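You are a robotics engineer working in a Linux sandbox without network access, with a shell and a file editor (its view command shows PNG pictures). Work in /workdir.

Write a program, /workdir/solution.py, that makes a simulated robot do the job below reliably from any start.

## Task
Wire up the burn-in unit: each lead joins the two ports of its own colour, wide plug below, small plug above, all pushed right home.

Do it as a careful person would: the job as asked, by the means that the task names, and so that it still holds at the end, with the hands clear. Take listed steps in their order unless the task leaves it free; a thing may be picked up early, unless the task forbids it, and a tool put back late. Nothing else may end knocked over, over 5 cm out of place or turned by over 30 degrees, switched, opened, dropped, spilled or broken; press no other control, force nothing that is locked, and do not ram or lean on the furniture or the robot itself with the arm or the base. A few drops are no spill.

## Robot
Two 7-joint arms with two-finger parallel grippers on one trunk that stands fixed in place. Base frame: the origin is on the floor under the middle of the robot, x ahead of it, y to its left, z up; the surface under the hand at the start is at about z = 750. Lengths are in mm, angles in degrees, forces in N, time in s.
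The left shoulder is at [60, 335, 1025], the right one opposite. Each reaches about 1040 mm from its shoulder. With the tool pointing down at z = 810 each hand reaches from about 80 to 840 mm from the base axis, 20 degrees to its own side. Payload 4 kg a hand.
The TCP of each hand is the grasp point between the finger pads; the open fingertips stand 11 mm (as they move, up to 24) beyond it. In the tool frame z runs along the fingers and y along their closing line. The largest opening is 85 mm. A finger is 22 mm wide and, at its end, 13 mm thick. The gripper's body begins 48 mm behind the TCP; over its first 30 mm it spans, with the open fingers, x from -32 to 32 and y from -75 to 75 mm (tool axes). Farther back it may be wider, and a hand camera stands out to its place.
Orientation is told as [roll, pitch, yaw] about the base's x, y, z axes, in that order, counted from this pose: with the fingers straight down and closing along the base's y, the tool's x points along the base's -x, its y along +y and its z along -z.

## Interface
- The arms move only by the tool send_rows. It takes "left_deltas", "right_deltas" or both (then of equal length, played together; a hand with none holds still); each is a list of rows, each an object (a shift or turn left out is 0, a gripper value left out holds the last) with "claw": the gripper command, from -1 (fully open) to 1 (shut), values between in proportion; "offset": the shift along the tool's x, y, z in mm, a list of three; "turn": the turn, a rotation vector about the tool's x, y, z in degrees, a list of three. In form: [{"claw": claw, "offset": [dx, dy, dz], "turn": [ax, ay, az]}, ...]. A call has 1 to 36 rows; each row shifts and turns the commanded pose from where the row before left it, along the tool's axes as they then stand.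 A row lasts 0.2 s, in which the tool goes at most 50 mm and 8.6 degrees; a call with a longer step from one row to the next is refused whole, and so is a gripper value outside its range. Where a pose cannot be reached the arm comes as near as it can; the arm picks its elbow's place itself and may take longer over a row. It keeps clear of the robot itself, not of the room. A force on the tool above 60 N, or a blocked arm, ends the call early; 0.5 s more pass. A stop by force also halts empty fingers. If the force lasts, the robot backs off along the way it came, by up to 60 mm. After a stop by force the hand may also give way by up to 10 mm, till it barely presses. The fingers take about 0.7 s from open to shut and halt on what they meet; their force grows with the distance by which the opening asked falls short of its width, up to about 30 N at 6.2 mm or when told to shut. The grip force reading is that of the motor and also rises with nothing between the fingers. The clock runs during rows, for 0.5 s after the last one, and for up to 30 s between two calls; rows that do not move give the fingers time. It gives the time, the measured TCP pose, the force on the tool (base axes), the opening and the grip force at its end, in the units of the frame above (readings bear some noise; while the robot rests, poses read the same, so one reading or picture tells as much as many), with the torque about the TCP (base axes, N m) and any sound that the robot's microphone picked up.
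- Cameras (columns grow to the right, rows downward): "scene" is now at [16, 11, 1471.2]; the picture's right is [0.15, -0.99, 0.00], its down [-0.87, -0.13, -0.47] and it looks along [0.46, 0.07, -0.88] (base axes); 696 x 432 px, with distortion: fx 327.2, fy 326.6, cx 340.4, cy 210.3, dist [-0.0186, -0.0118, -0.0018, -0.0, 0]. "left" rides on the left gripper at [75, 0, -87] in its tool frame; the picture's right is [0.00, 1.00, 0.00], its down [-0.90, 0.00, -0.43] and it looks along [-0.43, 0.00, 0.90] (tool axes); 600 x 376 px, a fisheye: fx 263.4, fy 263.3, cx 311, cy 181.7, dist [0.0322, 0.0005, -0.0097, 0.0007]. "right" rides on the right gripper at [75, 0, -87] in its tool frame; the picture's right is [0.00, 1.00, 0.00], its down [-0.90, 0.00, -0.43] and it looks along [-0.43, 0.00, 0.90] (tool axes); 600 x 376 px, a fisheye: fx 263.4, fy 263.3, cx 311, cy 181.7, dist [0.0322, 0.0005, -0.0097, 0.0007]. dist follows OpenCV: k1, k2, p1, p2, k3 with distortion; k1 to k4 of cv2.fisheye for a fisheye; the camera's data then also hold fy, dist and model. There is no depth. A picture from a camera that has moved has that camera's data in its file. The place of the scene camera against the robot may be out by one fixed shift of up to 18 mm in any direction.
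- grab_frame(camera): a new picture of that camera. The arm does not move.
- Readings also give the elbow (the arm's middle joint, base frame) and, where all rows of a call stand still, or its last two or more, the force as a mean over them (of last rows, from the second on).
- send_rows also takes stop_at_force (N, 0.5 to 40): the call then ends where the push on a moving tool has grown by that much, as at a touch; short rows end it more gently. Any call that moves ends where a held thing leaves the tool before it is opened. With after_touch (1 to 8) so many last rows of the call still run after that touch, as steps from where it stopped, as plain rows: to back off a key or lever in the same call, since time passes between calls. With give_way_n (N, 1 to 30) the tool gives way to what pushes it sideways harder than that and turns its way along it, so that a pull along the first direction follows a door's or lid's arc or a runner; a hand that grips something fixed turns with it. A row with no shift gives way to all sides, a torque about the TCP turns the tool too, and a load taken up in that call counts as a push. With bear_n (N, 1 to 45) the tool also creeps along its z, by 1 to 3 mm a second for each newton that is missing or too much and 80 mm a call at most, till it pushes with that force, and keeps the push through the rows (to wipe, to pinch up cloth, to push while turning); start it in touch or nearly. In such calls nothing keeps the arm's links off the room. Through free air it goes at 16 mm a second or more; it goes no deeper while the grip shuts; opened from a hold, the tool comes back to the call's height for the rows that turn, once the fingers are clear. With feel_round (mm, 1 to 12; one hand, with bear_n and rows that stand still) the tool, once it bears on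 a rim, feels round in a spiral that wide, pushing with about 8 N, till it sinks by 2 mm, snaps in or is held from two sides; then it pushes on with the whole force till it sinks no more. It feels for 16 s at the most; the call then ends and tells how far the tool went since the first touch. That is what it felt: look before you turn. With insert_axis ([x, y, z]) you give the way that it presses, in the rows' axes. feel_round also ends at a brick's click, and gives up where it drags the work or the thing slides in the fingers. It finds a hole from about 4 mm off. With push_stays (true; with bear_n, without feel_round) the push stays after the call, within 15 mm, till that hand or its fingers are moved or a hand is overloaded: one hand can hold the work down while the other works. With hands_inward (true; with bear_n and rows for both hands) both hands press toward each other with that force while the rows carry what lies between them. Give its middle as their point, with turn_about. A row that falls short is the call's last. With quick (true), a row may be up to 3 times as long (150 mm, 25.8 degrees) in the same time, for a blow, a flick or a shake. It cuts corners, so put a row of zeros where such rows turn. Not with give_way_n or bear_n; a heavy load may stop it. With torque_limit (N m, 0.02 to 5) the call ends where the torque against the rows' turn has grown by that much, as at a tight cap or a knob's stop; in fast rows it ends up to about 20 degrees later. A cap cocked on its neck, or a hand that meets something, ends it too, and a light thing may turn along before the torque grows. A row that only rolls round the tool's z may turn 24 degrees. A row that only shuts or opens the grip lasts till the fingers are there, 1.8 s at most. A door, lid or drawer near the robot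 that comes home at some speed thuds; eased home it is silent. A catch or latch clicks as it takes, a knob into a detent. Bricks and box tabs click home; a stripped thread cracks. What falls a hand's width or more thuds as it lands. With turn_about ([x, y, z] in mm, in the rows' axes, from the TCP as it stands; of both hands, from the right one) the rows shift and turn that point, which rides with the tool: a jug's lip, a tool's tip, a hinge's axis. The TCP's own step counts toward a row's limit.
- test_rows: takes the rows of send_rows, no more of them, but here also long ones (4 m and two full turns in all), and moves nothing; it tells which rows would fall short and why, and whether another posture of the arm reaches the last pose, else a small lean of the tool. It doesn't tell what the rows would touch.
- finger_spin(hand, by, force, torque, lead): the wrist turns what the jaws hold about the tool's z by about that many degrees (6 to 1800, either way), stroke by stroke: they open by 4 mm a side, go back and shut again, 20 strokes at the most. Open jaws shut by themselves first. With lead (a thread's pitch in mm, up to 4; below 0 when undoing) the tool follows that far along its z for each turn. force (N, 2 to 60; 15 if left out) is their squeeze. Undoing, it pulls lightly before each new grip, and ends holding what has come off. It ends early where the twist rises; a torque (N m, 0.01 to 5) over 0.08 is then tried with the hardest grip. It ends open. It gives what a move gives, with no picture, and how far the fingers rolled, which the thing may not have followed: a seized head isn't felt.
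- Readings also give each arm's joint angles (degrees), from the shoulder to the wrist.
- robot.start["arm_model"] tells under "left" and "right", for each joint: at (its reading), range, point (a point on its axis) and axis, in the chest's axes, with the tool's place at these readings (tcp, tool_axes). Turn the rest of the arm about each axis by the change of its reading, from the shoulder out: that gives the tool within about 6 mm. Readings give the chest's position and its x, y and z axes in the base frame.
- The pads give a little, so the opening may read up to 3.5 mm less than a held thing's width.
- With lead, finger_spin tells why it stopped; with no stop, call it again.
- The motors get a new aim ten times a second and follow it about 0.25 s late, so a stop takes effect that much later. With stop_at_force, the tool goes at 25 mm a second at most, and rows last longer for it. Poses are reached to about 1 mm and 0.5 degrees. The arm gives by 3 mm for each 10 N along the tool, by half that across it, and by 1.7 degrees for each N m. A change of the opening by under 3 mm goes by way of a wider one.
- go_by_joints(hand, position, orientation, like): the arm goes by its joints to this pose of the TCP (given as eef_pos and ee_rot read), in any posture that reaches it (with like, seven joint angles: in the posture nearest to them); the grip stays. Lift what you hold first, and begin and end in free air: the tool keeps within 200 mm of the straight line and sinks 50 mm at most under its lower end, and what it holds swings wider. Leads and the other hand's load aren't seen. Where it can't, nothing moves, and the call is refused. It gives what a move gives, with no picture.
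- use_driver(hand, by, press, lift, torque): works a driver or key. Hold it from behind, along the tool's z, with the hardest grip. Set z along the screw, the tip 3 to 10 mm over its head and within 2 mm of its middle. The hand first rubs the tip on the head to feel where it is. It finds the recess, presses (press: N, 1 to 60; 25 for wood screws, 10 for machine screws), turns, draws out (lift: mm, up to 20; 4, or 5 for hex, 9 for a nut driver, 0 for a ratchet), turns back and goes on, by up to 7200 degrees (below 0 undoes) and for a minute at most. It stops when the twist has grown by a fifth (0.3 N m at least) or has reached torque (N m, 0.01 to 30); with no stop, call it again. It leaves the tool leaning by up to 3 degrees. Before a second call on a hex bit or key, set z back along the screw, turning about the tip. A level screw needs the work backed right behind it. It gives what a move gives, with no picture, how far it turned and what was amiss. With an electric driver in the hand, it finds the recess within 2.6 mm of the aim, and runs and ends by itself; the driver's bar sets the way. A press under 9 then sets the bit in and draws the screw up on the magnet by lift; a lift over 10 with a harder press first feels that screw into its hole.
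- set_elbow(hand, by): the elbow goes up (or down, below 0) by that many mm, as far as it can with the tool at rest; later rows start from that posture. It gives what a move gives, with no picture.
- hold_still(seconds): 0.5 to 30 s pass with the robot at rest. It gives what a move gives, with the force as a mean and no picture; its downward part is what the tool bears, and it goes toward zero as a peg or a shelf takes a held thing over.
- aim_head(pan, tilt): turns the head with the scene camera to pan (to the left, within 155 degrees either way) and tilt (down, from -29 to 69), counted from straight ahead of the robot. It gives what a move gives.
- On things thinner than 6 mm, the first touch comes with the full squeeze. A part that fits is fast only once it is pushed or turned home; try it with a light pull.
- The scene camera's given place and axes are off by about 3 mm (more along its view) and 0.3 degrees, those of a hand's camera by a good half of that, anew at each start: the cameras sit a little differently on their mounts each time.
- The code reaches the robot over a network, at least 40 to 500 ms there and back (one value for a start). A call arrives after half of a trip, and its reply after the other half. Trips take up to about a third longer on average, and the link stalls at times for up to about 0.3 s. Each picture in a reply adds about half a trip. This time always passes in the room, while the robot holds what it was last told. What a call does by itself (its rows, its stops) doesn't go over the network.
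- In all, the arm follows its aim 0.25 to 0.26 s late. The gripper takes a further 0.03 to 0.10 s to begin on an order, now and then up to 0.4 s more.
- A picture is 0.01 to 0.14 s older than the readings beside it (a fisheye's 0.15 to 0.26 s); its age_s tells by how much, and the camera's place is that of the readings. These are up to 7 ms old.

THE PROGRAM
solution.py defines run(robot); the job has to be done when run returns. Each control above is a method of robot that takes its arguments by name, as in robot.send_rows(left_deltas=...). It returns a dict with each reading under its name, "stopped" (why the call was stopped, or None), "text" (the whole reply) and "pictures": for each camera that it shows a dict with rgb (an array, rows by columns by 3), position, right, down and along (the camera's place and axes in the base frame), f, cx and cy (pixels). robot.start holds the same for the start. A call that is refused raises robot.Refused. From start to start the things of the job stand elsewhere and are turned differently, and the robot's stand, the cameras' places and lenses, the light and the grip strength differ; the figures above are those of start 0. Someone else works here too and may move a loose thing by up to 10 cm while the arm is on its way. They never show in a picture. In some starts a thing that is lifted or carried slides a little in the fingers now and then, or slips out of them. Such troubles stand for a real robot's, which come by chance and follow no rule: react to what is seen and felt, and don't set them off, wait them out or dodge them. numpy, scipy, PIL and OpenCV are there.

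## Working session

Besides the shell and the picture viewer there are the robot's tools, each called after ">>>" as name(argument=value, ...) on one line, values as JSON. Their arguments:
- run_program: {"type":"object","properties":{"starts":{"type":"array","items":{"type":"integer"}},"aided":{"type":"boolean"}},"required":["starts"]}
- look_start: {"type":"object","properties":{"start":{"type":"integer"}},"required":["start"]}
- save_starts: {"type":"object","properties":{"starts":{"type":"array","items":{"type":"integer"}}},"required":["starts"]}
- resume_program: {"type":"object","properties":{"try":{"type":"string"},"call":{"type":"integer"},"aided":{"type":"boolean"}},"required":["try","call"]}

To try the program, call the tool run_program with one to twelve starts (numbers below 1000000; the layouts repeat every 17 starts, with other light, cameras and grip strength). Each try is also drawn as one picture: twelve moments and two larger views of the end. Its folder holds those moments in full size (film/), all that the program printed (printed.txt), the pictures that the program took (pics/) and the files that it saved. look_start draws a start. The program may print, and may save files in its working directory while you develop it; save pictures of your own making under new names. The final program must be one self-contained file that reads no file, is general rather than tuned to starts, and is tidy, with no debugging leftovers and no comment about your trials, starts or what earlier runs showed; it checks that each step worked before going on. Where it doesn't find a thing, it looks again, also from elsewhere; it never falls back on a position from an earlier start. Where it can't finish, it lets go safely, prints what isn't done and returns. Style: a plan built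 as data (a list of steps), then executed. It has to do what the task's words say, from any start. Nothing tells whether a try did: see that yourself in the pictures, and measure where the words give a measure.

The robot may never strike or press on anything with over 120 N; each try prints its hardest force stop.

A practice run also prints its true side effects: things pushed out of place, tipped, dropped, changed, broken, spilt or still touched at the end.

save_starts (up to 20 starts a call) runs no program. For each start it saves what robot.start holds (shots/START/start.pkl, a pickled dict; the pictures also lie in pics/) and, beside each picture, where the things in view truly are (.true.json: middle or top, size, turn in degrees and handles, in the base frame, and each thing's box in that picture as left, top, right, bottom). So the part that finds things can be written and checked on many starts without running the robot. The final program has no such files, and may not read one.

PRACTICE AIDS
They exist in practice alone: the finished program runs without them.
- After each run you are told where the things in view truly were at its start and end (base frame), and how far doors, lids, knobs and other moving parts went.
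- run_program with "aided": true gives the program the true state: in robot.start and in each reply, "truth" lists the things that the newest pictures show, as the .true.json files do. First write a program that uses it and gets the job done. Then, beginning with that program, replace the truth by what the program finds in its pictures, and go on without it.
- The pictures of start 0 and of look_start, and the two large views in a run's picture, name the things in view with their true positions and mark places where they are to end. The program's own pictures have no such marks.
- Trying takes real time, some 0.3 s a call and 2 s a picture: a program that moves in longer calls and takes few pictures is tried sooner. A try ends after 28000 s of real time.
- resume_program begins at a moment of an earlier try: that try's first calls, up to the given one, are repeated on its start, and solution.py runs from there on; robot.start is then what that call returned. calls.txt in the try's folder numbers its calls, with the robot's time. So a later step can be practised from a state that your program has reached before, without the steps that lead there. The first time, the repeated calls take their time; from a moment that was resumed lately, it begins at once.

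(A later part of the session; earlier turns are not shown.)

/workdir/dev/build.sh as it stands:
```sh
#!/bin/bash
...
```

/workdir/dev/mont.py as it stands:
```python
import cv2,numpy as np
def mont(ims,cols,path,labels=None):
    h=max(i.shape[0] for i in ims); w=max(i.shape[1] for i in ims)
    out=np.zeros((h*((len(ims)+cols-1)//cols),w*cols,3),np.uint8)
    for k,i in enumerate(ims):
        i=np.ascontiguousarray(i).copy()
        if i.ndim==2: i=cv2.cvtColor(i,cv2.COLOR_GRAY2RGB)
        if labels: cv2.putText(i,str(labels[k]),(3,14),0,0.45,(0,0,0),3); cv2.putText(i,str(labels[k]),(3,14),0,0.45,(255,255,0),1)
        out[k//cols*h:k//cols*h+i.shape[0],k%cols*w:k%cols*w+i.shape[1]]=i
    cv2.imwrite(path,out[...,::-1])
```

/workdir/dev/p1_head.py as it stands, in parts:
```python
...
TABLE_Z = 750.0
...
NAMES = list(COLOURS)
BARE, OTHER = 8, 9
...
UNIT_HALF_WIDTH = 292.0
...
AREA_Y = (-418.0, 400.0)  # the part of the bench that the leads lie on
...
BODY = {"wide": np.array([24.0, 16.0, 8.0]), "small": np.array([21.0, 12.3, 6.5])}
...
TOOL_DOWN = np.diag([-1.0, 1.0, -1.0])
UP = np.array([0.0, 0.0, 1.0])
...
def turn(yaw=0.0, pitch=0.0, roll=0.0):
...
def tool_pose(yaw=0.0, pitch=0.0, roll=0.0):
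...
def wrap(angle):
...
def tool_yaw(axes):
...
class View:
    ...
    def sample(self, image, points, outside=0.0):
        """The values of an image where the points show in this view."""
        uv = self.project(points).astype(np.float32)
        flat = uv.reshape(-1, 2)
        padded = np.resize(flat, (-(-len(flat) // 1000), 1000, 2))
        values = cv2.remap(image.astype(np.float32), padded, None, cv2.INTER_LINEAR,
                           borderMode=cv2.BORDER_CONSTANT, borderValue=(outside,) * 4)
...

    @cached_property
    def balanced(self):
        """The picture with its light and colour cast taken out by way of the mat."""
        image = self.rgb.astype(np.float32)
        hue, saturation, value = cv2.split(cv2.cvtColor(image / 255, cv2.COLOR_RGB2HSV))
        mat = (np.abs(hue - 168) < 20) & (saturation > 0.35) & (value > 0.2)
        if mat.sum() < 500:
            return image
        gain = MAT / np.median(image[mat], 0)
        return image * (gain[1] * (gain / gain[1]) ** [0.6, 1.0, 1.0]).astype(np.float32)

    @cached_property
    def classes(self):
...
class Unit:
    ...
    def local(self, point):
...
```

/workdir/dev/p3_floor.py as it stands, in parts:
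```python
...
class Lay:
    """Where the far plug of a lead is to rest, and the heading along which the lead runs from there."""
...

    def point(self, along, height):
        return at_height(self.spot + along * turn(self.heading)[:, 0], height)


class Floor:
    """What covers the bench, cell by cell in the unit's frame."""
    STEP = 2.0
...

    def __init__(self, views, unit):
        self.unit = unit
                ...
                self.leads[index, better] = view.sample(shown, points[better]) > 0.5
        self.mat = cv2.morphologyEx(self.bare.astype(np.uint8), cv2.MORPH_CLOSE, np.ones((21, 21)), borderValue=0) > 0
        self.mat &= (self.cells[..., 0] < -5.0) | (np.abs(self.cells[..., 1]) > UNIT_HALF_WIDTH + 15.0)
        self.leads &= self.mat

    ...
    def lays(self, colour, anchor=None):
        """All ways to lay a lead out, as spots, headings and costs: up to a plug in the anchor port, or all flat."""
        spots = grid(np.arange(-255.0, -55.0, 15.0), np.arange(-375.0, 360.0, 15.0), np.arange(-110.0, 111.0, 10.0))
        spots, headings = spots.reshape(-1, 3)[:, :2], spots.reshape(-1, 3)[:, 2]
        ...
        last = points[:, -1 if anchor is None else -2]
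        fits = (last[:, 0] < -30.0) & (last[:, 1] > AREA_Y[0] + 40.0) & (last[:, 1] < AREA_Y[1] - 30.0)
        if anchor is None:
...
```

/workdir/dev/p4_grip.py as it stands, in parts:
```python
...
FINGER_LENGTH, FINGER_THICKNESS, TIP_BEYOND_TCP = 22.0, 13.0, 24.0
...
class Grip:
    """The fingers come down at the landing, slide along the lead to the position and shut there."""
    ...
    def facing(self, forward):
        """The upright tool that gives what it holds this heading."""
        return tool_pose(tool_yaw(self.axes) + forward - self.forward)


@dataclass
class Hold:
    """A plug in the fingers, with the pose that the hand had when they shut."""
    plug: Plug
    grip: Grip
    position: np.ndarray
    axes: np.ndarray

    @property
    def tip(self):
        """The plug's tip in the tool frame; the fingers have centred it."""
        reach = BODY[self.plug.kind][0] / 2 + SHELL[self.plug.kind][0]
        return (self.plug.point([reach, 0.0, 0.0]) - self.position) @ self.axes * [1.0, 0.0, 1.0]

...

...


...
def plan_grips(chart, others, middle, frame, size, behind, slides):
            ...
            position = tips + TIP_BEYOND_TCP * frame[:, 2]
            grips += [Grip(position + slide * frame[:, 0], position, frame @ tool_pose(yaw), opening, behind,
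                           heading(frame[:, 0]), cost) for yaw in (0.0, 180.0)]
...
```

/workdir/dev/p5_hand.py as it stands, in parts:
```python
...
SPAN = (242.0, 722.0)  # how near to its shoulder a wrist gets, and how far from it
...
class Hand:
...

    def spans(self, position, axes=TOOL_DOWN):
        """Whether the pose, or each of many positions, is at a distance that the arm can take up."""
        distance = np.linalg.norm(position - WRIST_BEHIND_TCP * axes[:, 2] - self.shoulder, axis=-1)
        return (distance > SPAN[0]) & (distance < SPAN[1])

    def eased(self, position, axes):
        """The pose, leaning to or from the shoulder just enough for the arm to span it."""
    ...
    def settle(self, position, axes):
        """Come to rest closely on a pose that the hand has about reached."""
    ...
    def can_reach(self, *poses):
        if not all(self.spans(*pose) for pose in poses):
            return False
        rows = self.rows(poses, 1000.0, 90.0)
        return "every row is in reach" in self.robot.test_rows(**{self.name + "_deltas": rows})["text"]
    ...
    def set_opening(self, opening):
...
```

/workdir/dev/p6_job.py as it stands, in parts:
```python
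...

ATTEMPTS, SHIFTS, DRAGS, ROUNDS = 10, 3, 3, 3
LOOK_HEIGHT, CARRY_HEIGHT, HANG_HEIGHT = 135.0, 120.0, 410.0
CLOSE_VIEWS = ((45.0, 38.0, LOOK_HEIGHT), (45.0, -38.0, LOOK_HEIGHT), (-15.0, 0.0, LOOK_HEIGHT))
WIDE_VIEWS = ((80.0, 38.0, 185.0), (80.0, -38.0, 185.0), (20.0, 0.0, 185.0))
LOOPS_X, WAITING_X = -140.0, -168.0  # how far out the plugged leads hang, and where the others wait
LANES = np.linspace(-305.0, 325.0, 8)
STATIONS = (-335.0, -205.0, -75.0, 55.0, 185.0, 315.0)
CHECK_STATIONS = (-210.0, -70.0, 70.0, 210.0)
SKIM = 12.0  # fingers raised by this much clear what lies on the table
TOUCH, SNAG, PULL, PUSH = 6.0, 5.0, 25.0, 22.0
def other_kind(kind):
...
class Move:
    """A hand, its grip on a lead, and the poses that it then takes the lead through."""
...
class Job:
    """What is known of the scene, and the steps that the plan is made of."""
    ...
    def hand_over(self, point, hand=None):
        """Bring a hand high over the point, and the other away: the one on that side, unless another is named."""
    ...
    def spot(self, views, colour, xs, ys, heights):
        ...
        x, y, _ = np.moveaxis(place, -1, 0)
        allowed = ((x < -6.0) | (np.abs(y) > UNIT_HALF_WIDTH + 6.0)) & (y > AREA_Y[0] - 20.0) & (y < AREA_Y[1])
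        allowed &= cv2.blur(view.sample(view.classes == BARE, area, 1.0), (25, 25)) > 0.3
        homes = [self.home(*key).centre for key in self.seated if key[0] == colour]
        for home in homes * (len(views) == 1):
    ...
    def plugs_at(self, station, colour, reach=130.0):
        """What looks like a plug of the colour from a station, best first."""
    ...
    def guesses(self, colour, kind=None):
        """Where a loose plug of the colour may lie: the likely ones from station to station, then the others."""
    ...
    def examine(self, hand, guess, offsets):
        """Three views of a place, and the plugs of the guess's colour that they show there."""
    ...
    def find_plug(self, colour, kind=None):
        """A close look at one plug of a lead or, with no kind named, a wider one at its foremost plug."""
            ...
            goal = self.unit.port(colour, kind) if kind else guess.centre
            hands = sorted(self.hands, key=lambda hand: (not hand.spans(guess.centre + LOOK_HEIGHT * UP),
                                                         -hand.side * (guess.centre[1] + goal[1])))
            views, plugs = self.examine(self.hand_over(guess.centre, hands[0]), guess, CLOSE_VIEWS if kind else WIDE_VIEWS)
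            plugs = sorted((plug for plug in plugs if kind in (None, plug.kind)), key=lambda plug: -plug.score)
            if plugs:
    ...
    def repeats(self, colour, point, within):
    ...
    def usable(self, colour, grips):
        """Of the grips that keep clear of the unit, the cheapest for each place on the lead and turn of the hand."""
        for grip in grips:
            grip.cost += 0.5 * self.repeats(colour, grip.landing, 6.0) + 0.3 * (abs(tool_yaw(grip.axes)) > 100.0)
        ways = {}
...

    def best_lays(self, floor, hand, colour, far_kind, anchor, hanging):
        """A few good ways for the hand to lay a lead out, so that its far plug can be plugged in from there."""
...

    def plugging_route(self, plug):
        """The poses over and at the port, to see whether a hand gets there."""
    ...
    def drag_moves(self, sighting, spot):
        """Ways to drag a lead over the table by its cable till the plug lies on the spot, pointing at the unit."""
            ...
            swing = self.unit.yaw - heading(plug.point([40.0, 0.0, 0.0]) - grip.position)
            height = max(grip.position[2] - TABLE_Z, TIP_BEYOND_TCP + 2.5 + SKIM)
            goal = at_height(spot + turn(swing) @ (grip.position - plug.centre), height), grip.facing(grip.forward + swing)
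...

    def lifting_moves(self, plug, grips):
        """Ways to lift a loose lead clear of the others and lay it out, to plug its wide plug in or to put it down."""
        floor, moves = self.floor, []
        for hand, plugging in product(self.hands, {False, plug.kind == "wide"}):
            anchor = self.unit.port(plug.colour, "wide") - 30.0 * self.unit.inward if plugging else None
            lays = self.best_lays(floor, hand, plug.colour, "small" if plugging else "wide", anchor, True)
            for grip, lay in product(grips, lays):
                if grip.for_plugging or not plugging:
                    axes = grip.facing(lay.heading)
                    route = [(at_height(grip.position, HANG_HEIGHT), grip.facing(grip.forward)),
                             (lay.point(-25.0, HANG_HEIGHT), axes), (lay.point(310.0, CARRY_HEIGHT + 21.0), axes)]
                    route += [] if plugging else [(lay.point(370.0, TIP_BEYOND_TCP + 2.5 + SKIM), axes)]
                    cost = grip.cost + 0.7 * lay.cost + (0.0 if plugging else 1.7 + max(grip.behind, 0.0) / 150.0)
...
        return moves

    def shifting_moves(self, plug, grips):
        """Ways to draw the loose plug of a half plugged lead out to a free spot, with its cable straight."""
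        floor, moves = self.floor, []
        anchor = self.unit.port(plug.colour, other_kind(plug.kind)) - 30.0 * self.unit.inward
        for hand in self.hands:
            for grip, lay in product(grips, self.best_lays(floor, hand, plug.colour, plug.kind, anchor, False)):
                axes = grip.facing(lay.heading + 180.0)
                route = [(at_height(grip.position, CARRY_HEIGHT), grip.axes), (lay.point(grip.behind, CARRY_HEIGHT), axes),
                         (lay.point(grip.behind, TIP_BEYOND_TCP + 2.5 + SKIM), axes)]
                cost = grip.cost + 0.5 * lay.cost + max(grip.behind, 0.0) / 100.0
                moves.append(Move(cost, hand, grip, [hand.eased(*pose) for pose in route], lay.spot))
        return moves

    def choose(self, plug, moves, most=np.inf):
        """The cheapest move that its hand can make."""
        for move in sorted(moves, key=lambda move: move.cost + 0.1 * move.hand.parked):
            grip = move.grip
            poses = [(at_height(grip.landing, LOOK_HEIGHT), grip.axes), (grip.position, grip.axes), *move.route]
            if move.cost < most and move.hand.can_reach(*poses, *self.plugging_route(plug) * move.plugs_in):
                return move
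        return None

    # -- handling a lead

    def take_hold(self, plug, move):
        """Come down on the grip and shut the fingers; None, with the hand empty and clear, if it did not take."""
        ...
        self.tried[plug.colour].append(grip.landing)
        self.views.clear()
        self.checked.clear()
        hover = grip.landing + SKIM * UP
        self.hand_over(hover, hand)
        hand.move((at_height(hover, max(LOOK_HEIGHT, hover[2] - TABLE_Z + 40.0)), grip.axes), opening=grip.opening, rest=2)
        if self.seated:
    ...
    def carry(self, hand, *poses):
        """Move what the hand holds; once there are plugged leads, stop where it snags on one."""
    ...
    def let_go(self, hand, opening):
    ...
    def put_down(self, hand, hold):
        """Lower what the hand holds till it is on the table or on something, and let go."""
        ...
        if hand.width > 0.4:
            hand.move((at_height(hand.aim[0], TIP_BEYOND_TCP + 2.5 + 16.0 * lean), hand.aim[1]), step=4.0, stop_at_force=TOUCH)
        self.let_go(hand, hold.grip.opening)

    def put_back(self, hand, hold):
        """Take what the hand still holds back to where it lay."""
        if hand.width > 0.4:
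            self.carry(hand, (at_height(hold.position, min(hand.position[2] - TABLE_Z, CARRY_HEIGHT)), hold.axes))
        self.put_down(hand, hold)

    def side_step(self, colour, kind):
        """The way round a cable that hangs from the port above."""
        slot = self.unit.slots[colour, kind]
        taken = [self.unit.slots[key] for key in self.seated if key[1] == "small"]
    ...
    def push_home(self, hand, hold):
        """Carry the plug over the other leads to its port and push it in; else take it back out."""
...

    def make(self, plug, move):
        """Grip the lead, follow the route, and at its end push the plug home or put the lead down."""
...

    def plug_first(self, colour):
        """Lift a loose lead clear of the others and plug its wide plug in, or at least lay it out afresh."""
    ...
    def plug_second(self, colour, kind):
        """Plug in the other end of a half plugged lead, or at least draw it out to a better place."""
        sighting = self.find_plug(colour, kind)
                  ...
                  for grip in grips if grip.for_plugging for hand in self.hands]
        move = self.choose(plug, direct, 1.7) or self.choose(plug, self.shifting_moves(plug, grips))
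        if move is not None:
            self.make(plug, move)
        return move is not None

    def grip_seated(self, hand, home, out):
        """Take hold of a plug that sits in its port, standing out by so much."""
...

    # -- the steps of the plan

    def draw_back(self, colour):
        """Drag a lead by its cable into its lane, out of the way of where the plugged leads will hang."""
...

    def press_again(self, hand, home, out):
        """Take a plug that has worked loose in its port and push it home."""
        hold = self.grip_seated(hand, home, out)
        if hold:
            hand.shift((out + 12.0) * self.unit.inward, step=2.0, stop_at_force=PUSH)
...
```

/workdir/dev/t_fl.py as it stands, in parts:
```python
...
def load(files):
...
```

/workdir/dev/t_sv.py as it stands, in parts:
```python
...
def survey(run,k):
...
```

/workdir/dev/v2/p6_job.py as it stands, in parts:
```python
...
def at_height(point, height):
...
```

View /workdir/v/b.png

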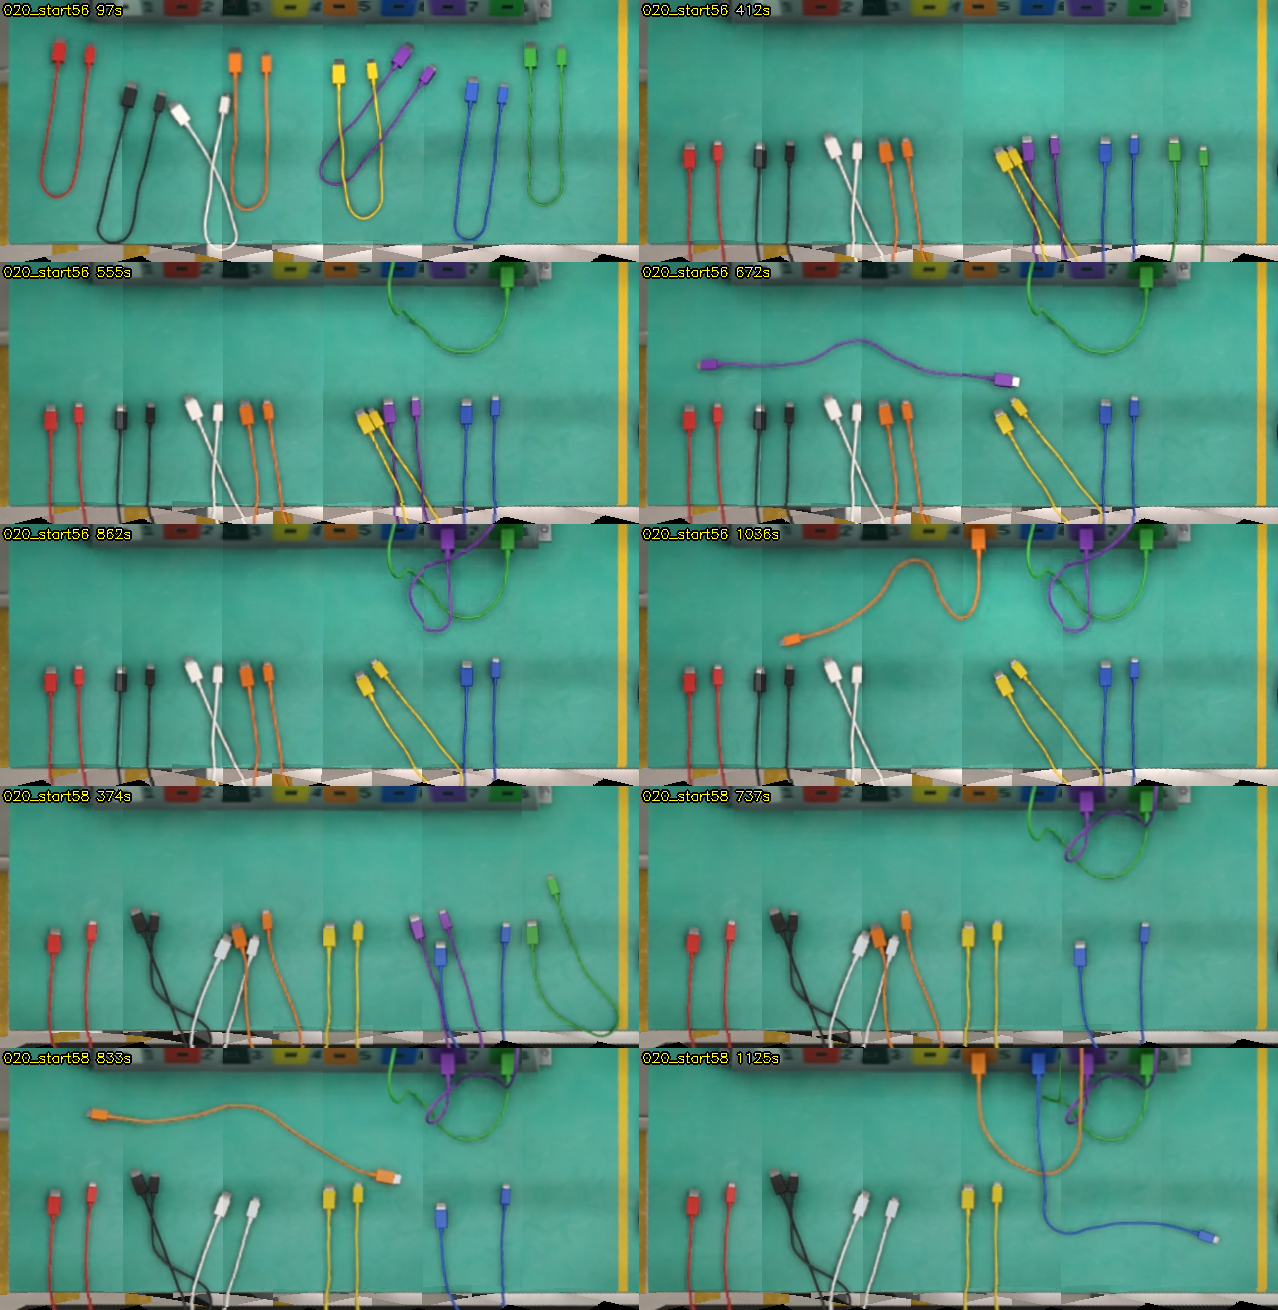

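View /workdir/v/a.png

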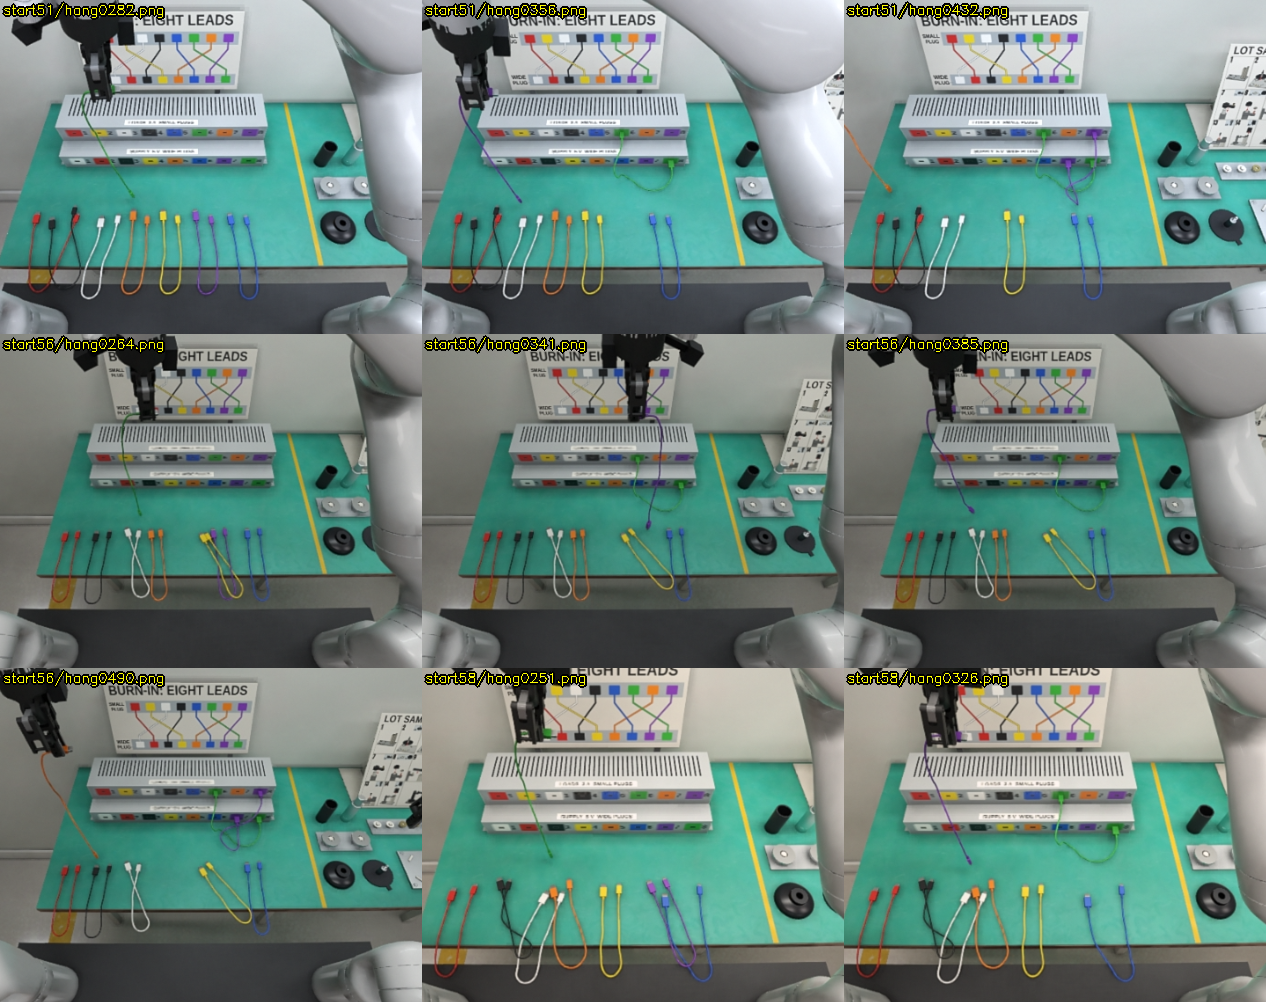

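```bash
cd /workdir; cat > dev/t_sp.py <<'EOF'
import sys; sys.path.insert(0,'dev')
from t_fl import *
from t_sv import survey
def job(run,k):
    t,F=survey(run,k); V,U=load(F)
    j=Job.__new__(Job); j.unit=U; j.seated=set()
    V=sorted(V,key=lambda v:v.centre[1]); j.views=dict(zip(STATIONS,V)); return j
if __name__=='__main__':
  for a in sys.argv[2:]:
    run,k=a.split(':'); j=job(run,k)
    for c in sys.argv[1].split(','):
        for s in STATIONS:
            P=j.plugs_at(s,c)
            if P: print(a,c,s,' '.join('%s(%.0f,%.0f)%.2f'%(p.kind[0],*j.unit.local(p.centre)[:2],p.score) for p in P[:7] if p.roll==0 or 1))
EOF
python3 dev/t_sp.py yellow,black,white 020_start56:0; grep order runs/020_start5[16]/log.txt; grep "drag" runs/020_start5[56]/log.txt | cut -d' ' -f2- | cut -c1-100
```

```text
020_start56:0 yellow -335.0 s(-261,-398)0.29 s(13,-400)0.27 w(-261,-399)0.26 s(-158,-397)0.25 s(-13,-398)0.24 s(-109,-397)0.23 s(-119,-399)0.23
020_start56:0 yellow -205.0 s(-63,-73)0.66 w(-63,-74)0.48
020_start56:0 yellow -75.0 w(-67,-30)0.71 s(-63,-73)0.67 w(-63,-74)0.42 s(-67,-32)0.35 s(-65,-76)0.22 w(-65,-76)0.20
020_start56:0 yellow 55.0 w(-69,-30)0.66 s(-65,-73)0.59 w(-65,-73)0.41 s(-67,-33)0.33
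020_start56:0 yellow 185.0 s(-291,320)0.41 s(-291,316)0.31 w(-291,314)0.30
020_start56:0 black -335.0 w(-291,-200)0.66 s(-291,-200)0.66 s(-292,-200)0.23
020_start56:0 black 185.0 s(-95,242)0.80 s(-105,203)0.65 w(-95,242)0.64 s(-290,62)0.63 w(-290,62)0.52 s(-291,62)0.30 w(-95,245)0.25
020_start56:0 black 315.0 s(-95,242)0.74 w(-95,242)0.71 s(-103,203)0.66 s(-289,190)0.58 w(-291,178)0.53 w(29,298)0.41 s(25,300)0.41
020_start56:0 white -335.0 s(-105,-444)0.45 w(-105,-444)0.26 w(-106,-444)0.24 s(-47,-444)0.23 s(-106,-444)0.22
020_start56:0 white -205.0 s(95,-301)0.26 s(55,-300)0.26 s(89,-301)0.25 s(91,-304)0.21 s(89,-304)0.21 w(87,-303)0.21 w(57,-300)0.21
020_start56:0 white -75.0 s(-289,-208)0.51 s(-290,56)0.49 w(-290,-210)0.47 w(-291,58)0.46 s(-289,61)0.35 s(-288,-211)0.32
020_start56:0 white 55.0 w(-122,176)0.81 s(-107,119)0.78 w(-111,119)0.63 s(-189,137)0.48 s(-123,178)0.47 w(-115,119)0.43 w(-189,136)0.40
020_start56:0 white 185.0 w(-119,176)0.84 s(-107,118)0.73 w(-109,119)0.67 s(-223,118)0.52 s(-119,173)0.48 s(-191,136)0.46 s(-173,133)0.40
020_start56:0 white 315.0 w(-114,179)0.36 s(-113,178)0.25
runs/020_start51/log.txt:[47 121s] order ['green', 'purple', 'orange', 'blue', 'yellow', 'black', 'white', 'red'] row ['green', 'blue', 'purple', 'yellow', 'orange', 'white', 'black', 'red']
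runs/020_start56/log.txt:[47 97s] order ['green', 'purple', 'orange', 'blue', 'yellow', 'black', 'white', 'red'] row ['green', 'blue', 'purple', 'yellow', 'orange', 'white', 'black', 'red']
148s] ex1 gre s (-138,-327,5) y28 p2 r2 | r drag b130 c0.0 ok w2.7
180s] ex2 blu s (-42,-218,3) y9 p-0 r0 | r drag b138 c0.0 ok w2.5
214s] ex3 pur s (-99,-158,3) y13 p-0 r0 | r drag b42 c0.0 FAIL w-1.0
238s] ex4 yel s (-69,-76,3) y-2 p0 r0 | r drag b138 c0.0 ok w2.5
280s] ex5 red s (-76,283,3) y13 p-0 r0 | l drag b138 c0.0 ok w2.7
315s] ex6 bla s (-131,174,3) y22 p-0 r0 sc0.63 | l drag b138 c0.0 ok w2.5
347s] ex7 whi w (-54,160,4) y-17 p0 r0 | l drag b148 z3 c0.1 ok w2.5
390s] ex8 ora s (-102,27,3) y23 p-0 r0 | r drag b154 c0.3 ok w2.6
455s] ex9 pur s (-99,-158,3) y12 p-0 r0 | r drag b34 c0.0 ok w2.8
129s] ex1 gre s (-45,-320,3) y0 p-0 r0 | r drag b138 c0.0 ok w2.1
159s] ex2 blu w (-90,-203,4) y-7 p0 r0 | r drag b140 c0.0 ok w2.3
187s] ex3 pur w (-44,-112,4) y-35 p0 r0 | r drag b156 c0.6 ok w1.0
292s] ex6 red w (-39,334,4) y-6 p0 r0 | l drag b140 c0.0 ok w1.9
324s] ex7 bla w (-97,243,4) y-13 p0 r0 | l drag b140 c0.0 ok w2.5
354s] ex8 whi s (-107,119,6) y-10 p2 r-10 | l drag b138 c0.0 ok w2.9
382s] ex9 ora w (-54,104,4) y1 p-0 r0 | l drag b156 c0.1 ok w2.4
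```

```bash
cd /workdir/dev; python3 - <<'EOF'
s=open('p5_hand.py').read()
s=s.replace('''    def spans(self, position, axes=TOOL_DOWN):''','''    def spans(self, position, axes=TOOL_DOWN, margin=0.0):''')
s=s.replace("return (distance > SPAN[0]) & (distance < SPAN[1])","return (distance > SPAN[0] + margin) & (distance < SPAN[1] - margin)")
s=s.replace('''        if not all(self.spans(*pose) for pose in poses):
            return False
''','')
open('p5_hand.py','w').write(s)

s=open('p4_grip.py').read()
s=s.replace('''        return tool_pose(tool_yaw(self.axes) + forward - self.forward)
''','''        return tool_pose(tool_yaw(self.axes) + forward - self.forward)

    def leaning(self, angle):
        """The same grip with the tool leaning along the lead, and a corner of the fingertips doing the work."""
        axes = self.axes @ turn(0.0, angle)
        corner = np.array([-np.sign(angle) * FINGER_LENGTH / 2, 0.0, TIP_BEYOND_TCP])
        position = self.position + self.axes @ (corner * [0.3, 0.0, 1.0]) - axes @ corner
        return Grip(position, position, axes, self.opening, self.behind, self.forward, self.cost + 0.5)
''')
open('p4_grip.py','w').write(s)

s=open('p3_floor.py').read()
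s=s.replace("np.arange(-255.0, -55.0, 15.0)","np.arange(-240.0, -70.0, 15.0)")
s=s.replace("fits = (last[:, 0] < -30.0) &","fits = (last[:, 0] < (-65.0 if anchor is None else -30.0)) &")
s=s.replace('''        self.mat = cv2.morphologyEx(self.bare.astype(np.uint8), cv2.MORPH_CLOSE, np.ones((21, 21)), borderValue=0) > 0
''','''        self.mat = whole_mat(self.bare)
''')
s=s.replace('''class Floor:''','''def whole_mat(bare):
    """The cells of 2 mm that belong to the mat, with what lies on it."""
    return cv2.morphologyEx(bare.astype(np.uint8), cv2.MORPH_CLOSE, np.ones((23, 23))) > 0


class Floor:''')
s=s.replace('''    def point(self, along, height):
        return at_height(self.spot + along * turn(self.heading)[:, 0], height)
''','''    def point(self, along, height, left=0.0):
        return at_height(self.spot + turn(self.heading) @ [along, left, 0.0], height)
''')
open('p3_floor.py','w').write(s)

s=open('p6_job.py').read()
def sub(a,b):
    global s
    assert a in s, a
    s=s.replace(a,b)
sub('''ATTEMPTS, SHIFTS, DRAGS, ROUNDS = 10, 3, 3, 3''','''ATTEMPTS, SECOND_PLUG_ATTEMPTS, DRAGS, ROUNDS = 9, 3, 3, 3''')
sub('''LOOPS_X, WAITING_X = -140.0, -168.0  # how far out the plugged leads hang, and where the others wait
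''','''LOOPS_X, WAITING_X = -140.0, -168.0  # how far out the plugged leads hang, and where the others wait
BRINK_X = -250.0  # a lead with its plugs farther out may slide off the bench
''')
sub('''        allowed = ((x < -6.0) | (np.abs(y) > UNIT_HALF_WIDTH + 6.0)) & (y > AREA_Y[0] - 20.0) & (y < AREA_Y[1])
        allowed &= cv2.blur(view.sample(view.classes == BARE, area, 1.0), (25, 25)) > 0.3
''','''        allowed = ((x < -6.0) | (np.abs(y) > UNIT_HALF_WIDTH + 16.0)) & (y > AREA_Y[0] - 8.0) & (y < AREA_Y[1])
        mat = whole_mat(view.sample((view.classes == BARE) | ~view.open_sight, area, 1.0) > 0.5)
        allowed &= cv2.erode(mat.astype(np.uint8), np.ones((5, 5))) > 0
''')
sub('''            hands = sorted(self.hands, key=lambda hand: (not hand.spans(guess.centre + LOOK_HEIGHT * UP),
                                                         -hand.side * (guess.centre[1] + goal[1])))
            views, plugs = self.examine(self.hand_over(guess.centre, hands[0]), guess, CLOSE_VIEWS if kind else WIDE_VIEWS)
''','''            hand = max(self.hands, key=lambda hand: (hand.spans(at_height(guess.centre, LOOK_HEIGHT)),
                                                     hand.spans(at_height(goal, LOOK_HEIGHT)),
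                                                     hand.side * (guess.centre[1] + goal[1])))
            views, plugs = self.examine(self.hand_over(guess.centre, hand), guess, CLOSE_VIEWS if kind else WIDE_VIEWS)
''')
sub('''        for grip in grips:
            grip.cost += 0.5 * self''','''        grips = grips + [grip.leaning(angle) for grip in grips for angle in (-24.0, 24.0)
                         if grip.landing is grip.position and not all(hand.spans(grip.position) for hand in self.hands)]
        for grip in grips:
            grip.cost += 0.5 * self''')
i=s.index("    def best_lays"); j=s.index("    def plugging_route")
s=s[:i]+'''    def best_lays(self, hand, colour, kind, anchor=None, near=None):
        """A few good ways to lay a lead out, so that its plug of this kind can be plugged in from where it rests."""
        spots, headings, costs = self.floor.lays(colour, anchor)
        port = at_height(self.home(colour, kind).centre, CARRY_HEIGHT + 21.0)
        onward = [other.spans(spots + 21.0 * UP, margin=30.0) & other.spans(spots + LOOK_HEIGHT * UP, margin=25.0)
                  & other.spans(port) for other in self.hands]
        costs = costs + 1.5 * ~np.any(onward, 0)
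        height = HANG_HEIGHT if near is None else 21.0
        costs += 0.2 * ~hand.spans(spots + height * UP)
        if near is not None:
            costs += (np.linalg.norm(spots - near.centre, axis=1) / 120.0) ** 2 + (wrap(headings + 180.0 - near.yaw) / 90.0) ** 2
        lays = []
        for i in np.argsort(costs):
            lay = Lay(spots[i], headings[i], costs[i] + 0.3 * self.repeats(colour, spots[i], 40.0))
            if (all(np.linalg.norm(lay.spot - other.spot) > 50.0 for other in lays)
                    and hand.spans(*hand.eased(lay.point(-10.0, height), TOOL_DOWN))):
                lays.append(lay)
            if len(lays) == 4:
                break
        return lays

'''+s[j:]
i=s.index("    def lifting_moves"); j=s.index("    # -- handling a lead")
s=s[:i]+'''    def lifting_moves(self, plug, grips):
        """Ways to lift a loose lead clear of the others and lay it out, to plug its wide plug in or to put it down."""
        moves = []
        for hand, plugging in product(self.hands, {False, plug.kind == "wide"}):
            lays = (self.best_lays(hand, plug.colour, "small", self.home(plug.colour, "wide").point([-20.0, 0.0, 0.0]))
                    if plugging else self.best_lays(hand, plug.colour, "wide"))
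            for grip, lay in product(grips, lays):
                if grip.for_plugging or not plugging:
                    axes = grip.facing(lay.heading)
                    route = [(at_height(grip.position, HANG_HEIGHT), grip.facing(grip.forward)),
                             (lay.point(-10.0, HANG_HEIGHT, 10.0), axes), (lay.point(322.0, CARRY_HEIGHT + 21.0), axes)]
                    route += [] if plugging else [(lay.point(370.0, RELEASE_HEIGHT + SKIM), axes)]
                    cost = grip.cost + 0.7 * lay.cost + (0.0 if plugging else 1.7 + max(grip.behind, 0.0) / 150.0)
                    moves.append(Move(cost, hand, grip, [hand.eased(*pose) for pose in route], lay.spot, plugging))
        return moves

    def shifting_moves(self, plug, grips):
        """Ways to take the loose plug of a half plugged lead to a better spot nearby."""
        anchor, moves = self.home(plug.colour, other_kind(plug.kind)).point([-20.0, 0.0, 0.0]), []
        for hand in self.hands:
            for grip, lay in product(grips, self.best_lays(hand, plug.colour, plug.kind, anchor, plug)):
                axes, height = grip.facing(lay.heading + 180.0), grip.position[2] - TABLE_Z + 40.0
                route = [(at_height(grip.position, height), grip.axes), (lay.point(grip.behind, height), axes),
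                         (lay.point(grip.behind, RELEASE_HEIGHT + SKIM), axes)]
                cost = grip.cost + 0.7 * lay.cost + max(grip.behind, 0.0) / 100.0
                moves.append(Move(cost, hand, grip, [hand.eased(*pose) for pose in route], lay.spot))
        return moves

    def choose(self, plug, moves, most=np.inf):
        """The cheapest move that its hand can make; that hand is then over the plug."""
        tests = 0
        for move in sorted(moves, key=lambda move: move.cost + 0.15 * move.hand.parked):
            hand, grip = move.hand, move.grip
            poses = [(at_height(grip.landing, LOOK_HEIGHT), grip.axes), (grip.position, grip.axes), *move.route]
            poses += self.plugging_route(plug) * move.plugs_in
            if move.cost < most and tests < 25 and all(hand.spans(*pose) for pose in poses):
                tests += 1
                if self.hand_over(grip.landing, hand).can_reach(*poses):
                    return move
        return None

'''+s[j:]
sub('''SKIM = 12.0''','''RELEASE_HEIGHT = TIP_BEYOND_TCP + 2.5
SKIM = 12.0''')
sub("max(grip.position[2] - TABLE_Z, TIP_BEYOND_TCP + 2.5 + SKIM)","max(grip.position[2] - TABLE_Z, RELEASE_HEIGHT + SKIM)")
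sub("TIP_BEYOND_TCP + 2.5 + 16.0 * lean","RELEASE_HEIGHT + 16.0 * lean")
sub('''        self.hand_over(hover, hand)
''','')
sub('''    @property
    def floor(self):
        return Floor(self.survey(), self.unit)
''','''    @cached_property
    def floor(self):
        return Floor(self.survey(), self.unit)

    def forget_sights(self):
        self.views.clear()
        self.checked.clear()
        vars(self).pop("floor", None)
''')
sub('''        self.views.clear()
        self.checked.clear()
        hover =''','''        self.forget_sights()
        hover =''')
i=s.index("    def put_back"); j=s.index("    def side_step")
s=s[:i]+'''    def put_back(self, hand, hold):
        """Take what the hand still holds back to where it lay, but not right before the unit."""
        x, y, _ = self.unit.local(hold.position)
        place = self.unit.point([min(x, -75.0), y, min(hand.position[2] - TABLE_Z, CARRY_HEIGHT)])
        if hand.width > 0.4:
            self.carry(hand, (place, hold.axes))
        self.put_down(hand, hold)

'''+s[j:]
i=s.index("    def make(self"); j=s.index("    def plug_first")
s=s[:i]+'''    def follow(self, hold, move):
        """Take the lead along the route, and at its end push the plug home or put the lead down."""
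        hand, plug = move.hand, hold.plug
        drawn = hand.position - 10.0 * turn(hold.grip.forward)[:, 0] + 4.0 * UP, hand.axes
        if not self.carry(hand, drawn, *move.route):
            return self.put_back(hand, hold)
        if move.spot is not None:
            self.tried[plug.colour].append(move.spot)
            self.whereabouts[plug.colour] = self.unit.local(move.spot)[1]
        if not move.plugs_in:
            self.put_down(hand, hold)
        elif self.push_home(hand, hold):
            self.let_go(hand, BODY[plug.kind][1] + 10.0)
            self.seated.add((plug.colour, plug.kind))
        else:
            self.put_back(hand, hold)

    def make(self, plug, move):
        hold = self.take_hold(plug, move)
        if hold is not None:
            self.follow(hold, move)

'''+s[j:]
sub('''        move = self.choose(plug, direct, 1.7) or self.choose(plug, self.shifting_moves(plug, grips))
''','''        move = self.choose(plug, direct, 1.7)
        if move is None and abs(plug.roll) < 45.0:
            move = self.choose(plug, self.shifting_moves(plug, grips), 2.5)
''')
sub('''        """Plug in the other end of a half plugged lead, or at least draw it out to a better place."""''','''        """Plug in the other end of a half plugged lead, or at least take it to a better place."""''')
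i=s.index("    def grip_seated"); j=s.index("    # -- the steps of the plan")
s=s[:i]+'''    def seated_grip(self, home, out=0.0):
        """The grip on a plug that sits in its port, standing out by so much."""
        position = home.point([-8.0 - out, 0.0, 0.0]) + (TIP_BEYOND_TCP - 4.0) * UP
        return Grip(position, position, tool_pose(self.unit.yaw), BODY[home.kind][1] + 14.0, 8.0, self.unit.yaw, 0.0, True)

    def grip_seated(self, hand, home, grip):
        self.forget_sights()
        position, axes = grip.position, grip.axes
        hand.move((at_height(position, 165.0), axes), opening=grip.opening, rest=2)
        if hand.move((position + SKIM * UP, axes), step=5.0, stop_at_force=TOUCH):
            hand.settle(position + SKIM * UP, axes)
            if hand.move((position, axes), step=3.0, stop_at_force=TOUCH):
                hand.set_opening(0.0)
                return Hold(home, grip, position, axes)
        self.let_go(hand, grip.opening)
        return None

    def unplug(self, colour, kind):
        """Pull out the one plug of a lead that is in, to draw the other from where it lies and lay it anew."""
        home = self.home(colour, kind)
        drawn = self.seated_grip(home, 30.0)
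        move = self.choose(home, self.lifting_moves(home, [drawn]))
        hold = move and self.grip_seated(move.hand, home, self.seated_grip(home))
        if not hold:
            return False
        self.seated.discard((colour, kind))
        move.hand.move((drawn.position, drawn.axes), step=3.0, stop_at_force=PULL)
        self.follow(hold, move)
        return True

'''+s[j:]
i=s.index("    def draw_back"); j=s.index("    def press_again")
s=s[:i]+'''    def room_to_drag(self, plug):
        """How far back a lead may be dragged before a neighbour that it takes along is at the brink."""
        y = self.unit.local(plug.point([-70.0, 0.0, 0.0]))[1]
        station = min(STATIONS, key=lambda station: abs(station - y))
        places = [self.unit.local(other.centre) for colour in NAMES if colour != plug.colour and self.loose(colour)
                  for other in self.plugs_at(station, colour, 190.0)[:3] if other.score > 0.5]
        return min((x - BRINK_X for x, other_y, _ in places if abs(other_y - y) < 100.0), default=np.inf)

    def draw_back(self, colour):
        """Drag a lead by its cable into its lane, out of the way of where the plugged leads will hang."""
        if len(self.loose(colour)) < 2 or self.drags[colour] >= DRAGS:
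            return
        lane, guess = LANES[self.row.index(colour)], next(self.guesses(colour), None)
        if guess is None:
            return
        x, y, _ = self.unit.local(guess.centre)
        if x < LOOPS_X and (self.drags[colour] or self.seated or abs(y - lane) < 35.0):
            return
        goal_x = max(WAITING_X, x - self.room_to_drag(guess))
        if goal_x > max(x - 25.0, WAITING_X):
            return
        self.drags[colour] += 1
        sighting = self.find_plug(colour)
        if sighting is not None:
            spot = self.unit.point([goal_x, lane + (20.0 if sighting.plug.kind == "wide" else -20.0), 0.0])
            move = self.choose(sighting.plug, self.drag_moves(sighting, spot))
            if move is not None:
                self.make(sighting.plug, move)

    def connect(self, colour):
        """Plug both ends of a lead in; where the second end will not come right, begin anew."""
        tries = 0
        for _ in range(ATTEMPTS):
            loose = self.loose(colour)
            if len(loose) == 1 and tries < SECOND_PLUG_ATTEMPTS and self.plug_second(colour, loose[0]):
                tries += 1
            elif len(loose) == 1 and self.unplug(colour, other_kind(loose[0])) or len(loose) == 2 and self.plug_first(colour):
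                tries = 0
            else:
                return

'''+s[j:]
sub('''        hold = self.grip_seated(hand, home, out)
''','''        hold = self.grip_seated(hand, home, self.seated_grip(home, out))
''')
open('p6_job.py','w').write(s)
s=open('p4_grip.py').read()
sub('''            grips += [Grip(position + slide * frame[:, 0], position, frame''','''            landing = position + slide * frame[:, 0] if slide else position
            grips += [Grip(landing, position, frame''')
open('p4_grip.py','w').write(s)
EOF
grep -n "forget_sights\|checked" p6_job.py
```

```text
58:        self.checked = set()
129:    def forget_sights(self):
131:        self.checked.clear()
321:        self.forget_sights()
455:        self.forget_sights()
533:        if self.checked.issuperset(self.seated.intersection(keys)):
543:            self.checked.update(set(seats).difference(loose))
571:    missing = [f"{colour} {kind}" for colour in NAMES for kind in BODY if (colour, kind) not in job.checked]
```

```bash
cd /workdir; ls; ls dev; wc -l dev/p*.py; cat dev/build.sh
```

```text
dev
pics
runs
shots
solution.py
start0
v
base.py
build.sh
collect.py
lg.sh
mont.py
p1_head.py
p2_cal.py
p3_cable.py
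p3_floor.py
p3_plug.py
p4_grip.py
p5_hand.py
p6_job.py
p9_debug.py
rect.py
show.py
t_cal.py
t_cal2.py
t_cal3.py
t_ch.py
t_col.py
t_col2.py
t_dim.py
t_fl.py
t_gr.py
t_h.py
t_in.py
t_in2.py
t_lay.py
t_lay2.py
t_lay3.py
t_mix.py
t_mo.py
t_ov.py
t_ov2.py
t_plug.py
t_sp.py
t_sv.py
t_unit.py
t_z.py
tri.py
v2
v3
x1.py
x2.py
x3.py
x4.py
x5.py
x6.py
  261 dev/p1_head.py
   52 dev/p2_cal.py
   77 dev/p3_cable.py
   74 dev/p3_floor.py
  204 dev/p3_plug.py
  148 dev/p4_grip.py
  130 dev/p5_hand.py
  572 dev/p6_job.py
  101 dev/p9_debug.py
 1619 total
#!/bin/bash
cd /workdir/dev; cat p1_head.py p2_cal.py p3_plug.py p3_cable.py p3_floor.py p4_grip.py p5_hand.py p6_job.py "$@" > ../solution.py; python3 -c "import sys; sys.path.insert(0,'..'); import solution"
```

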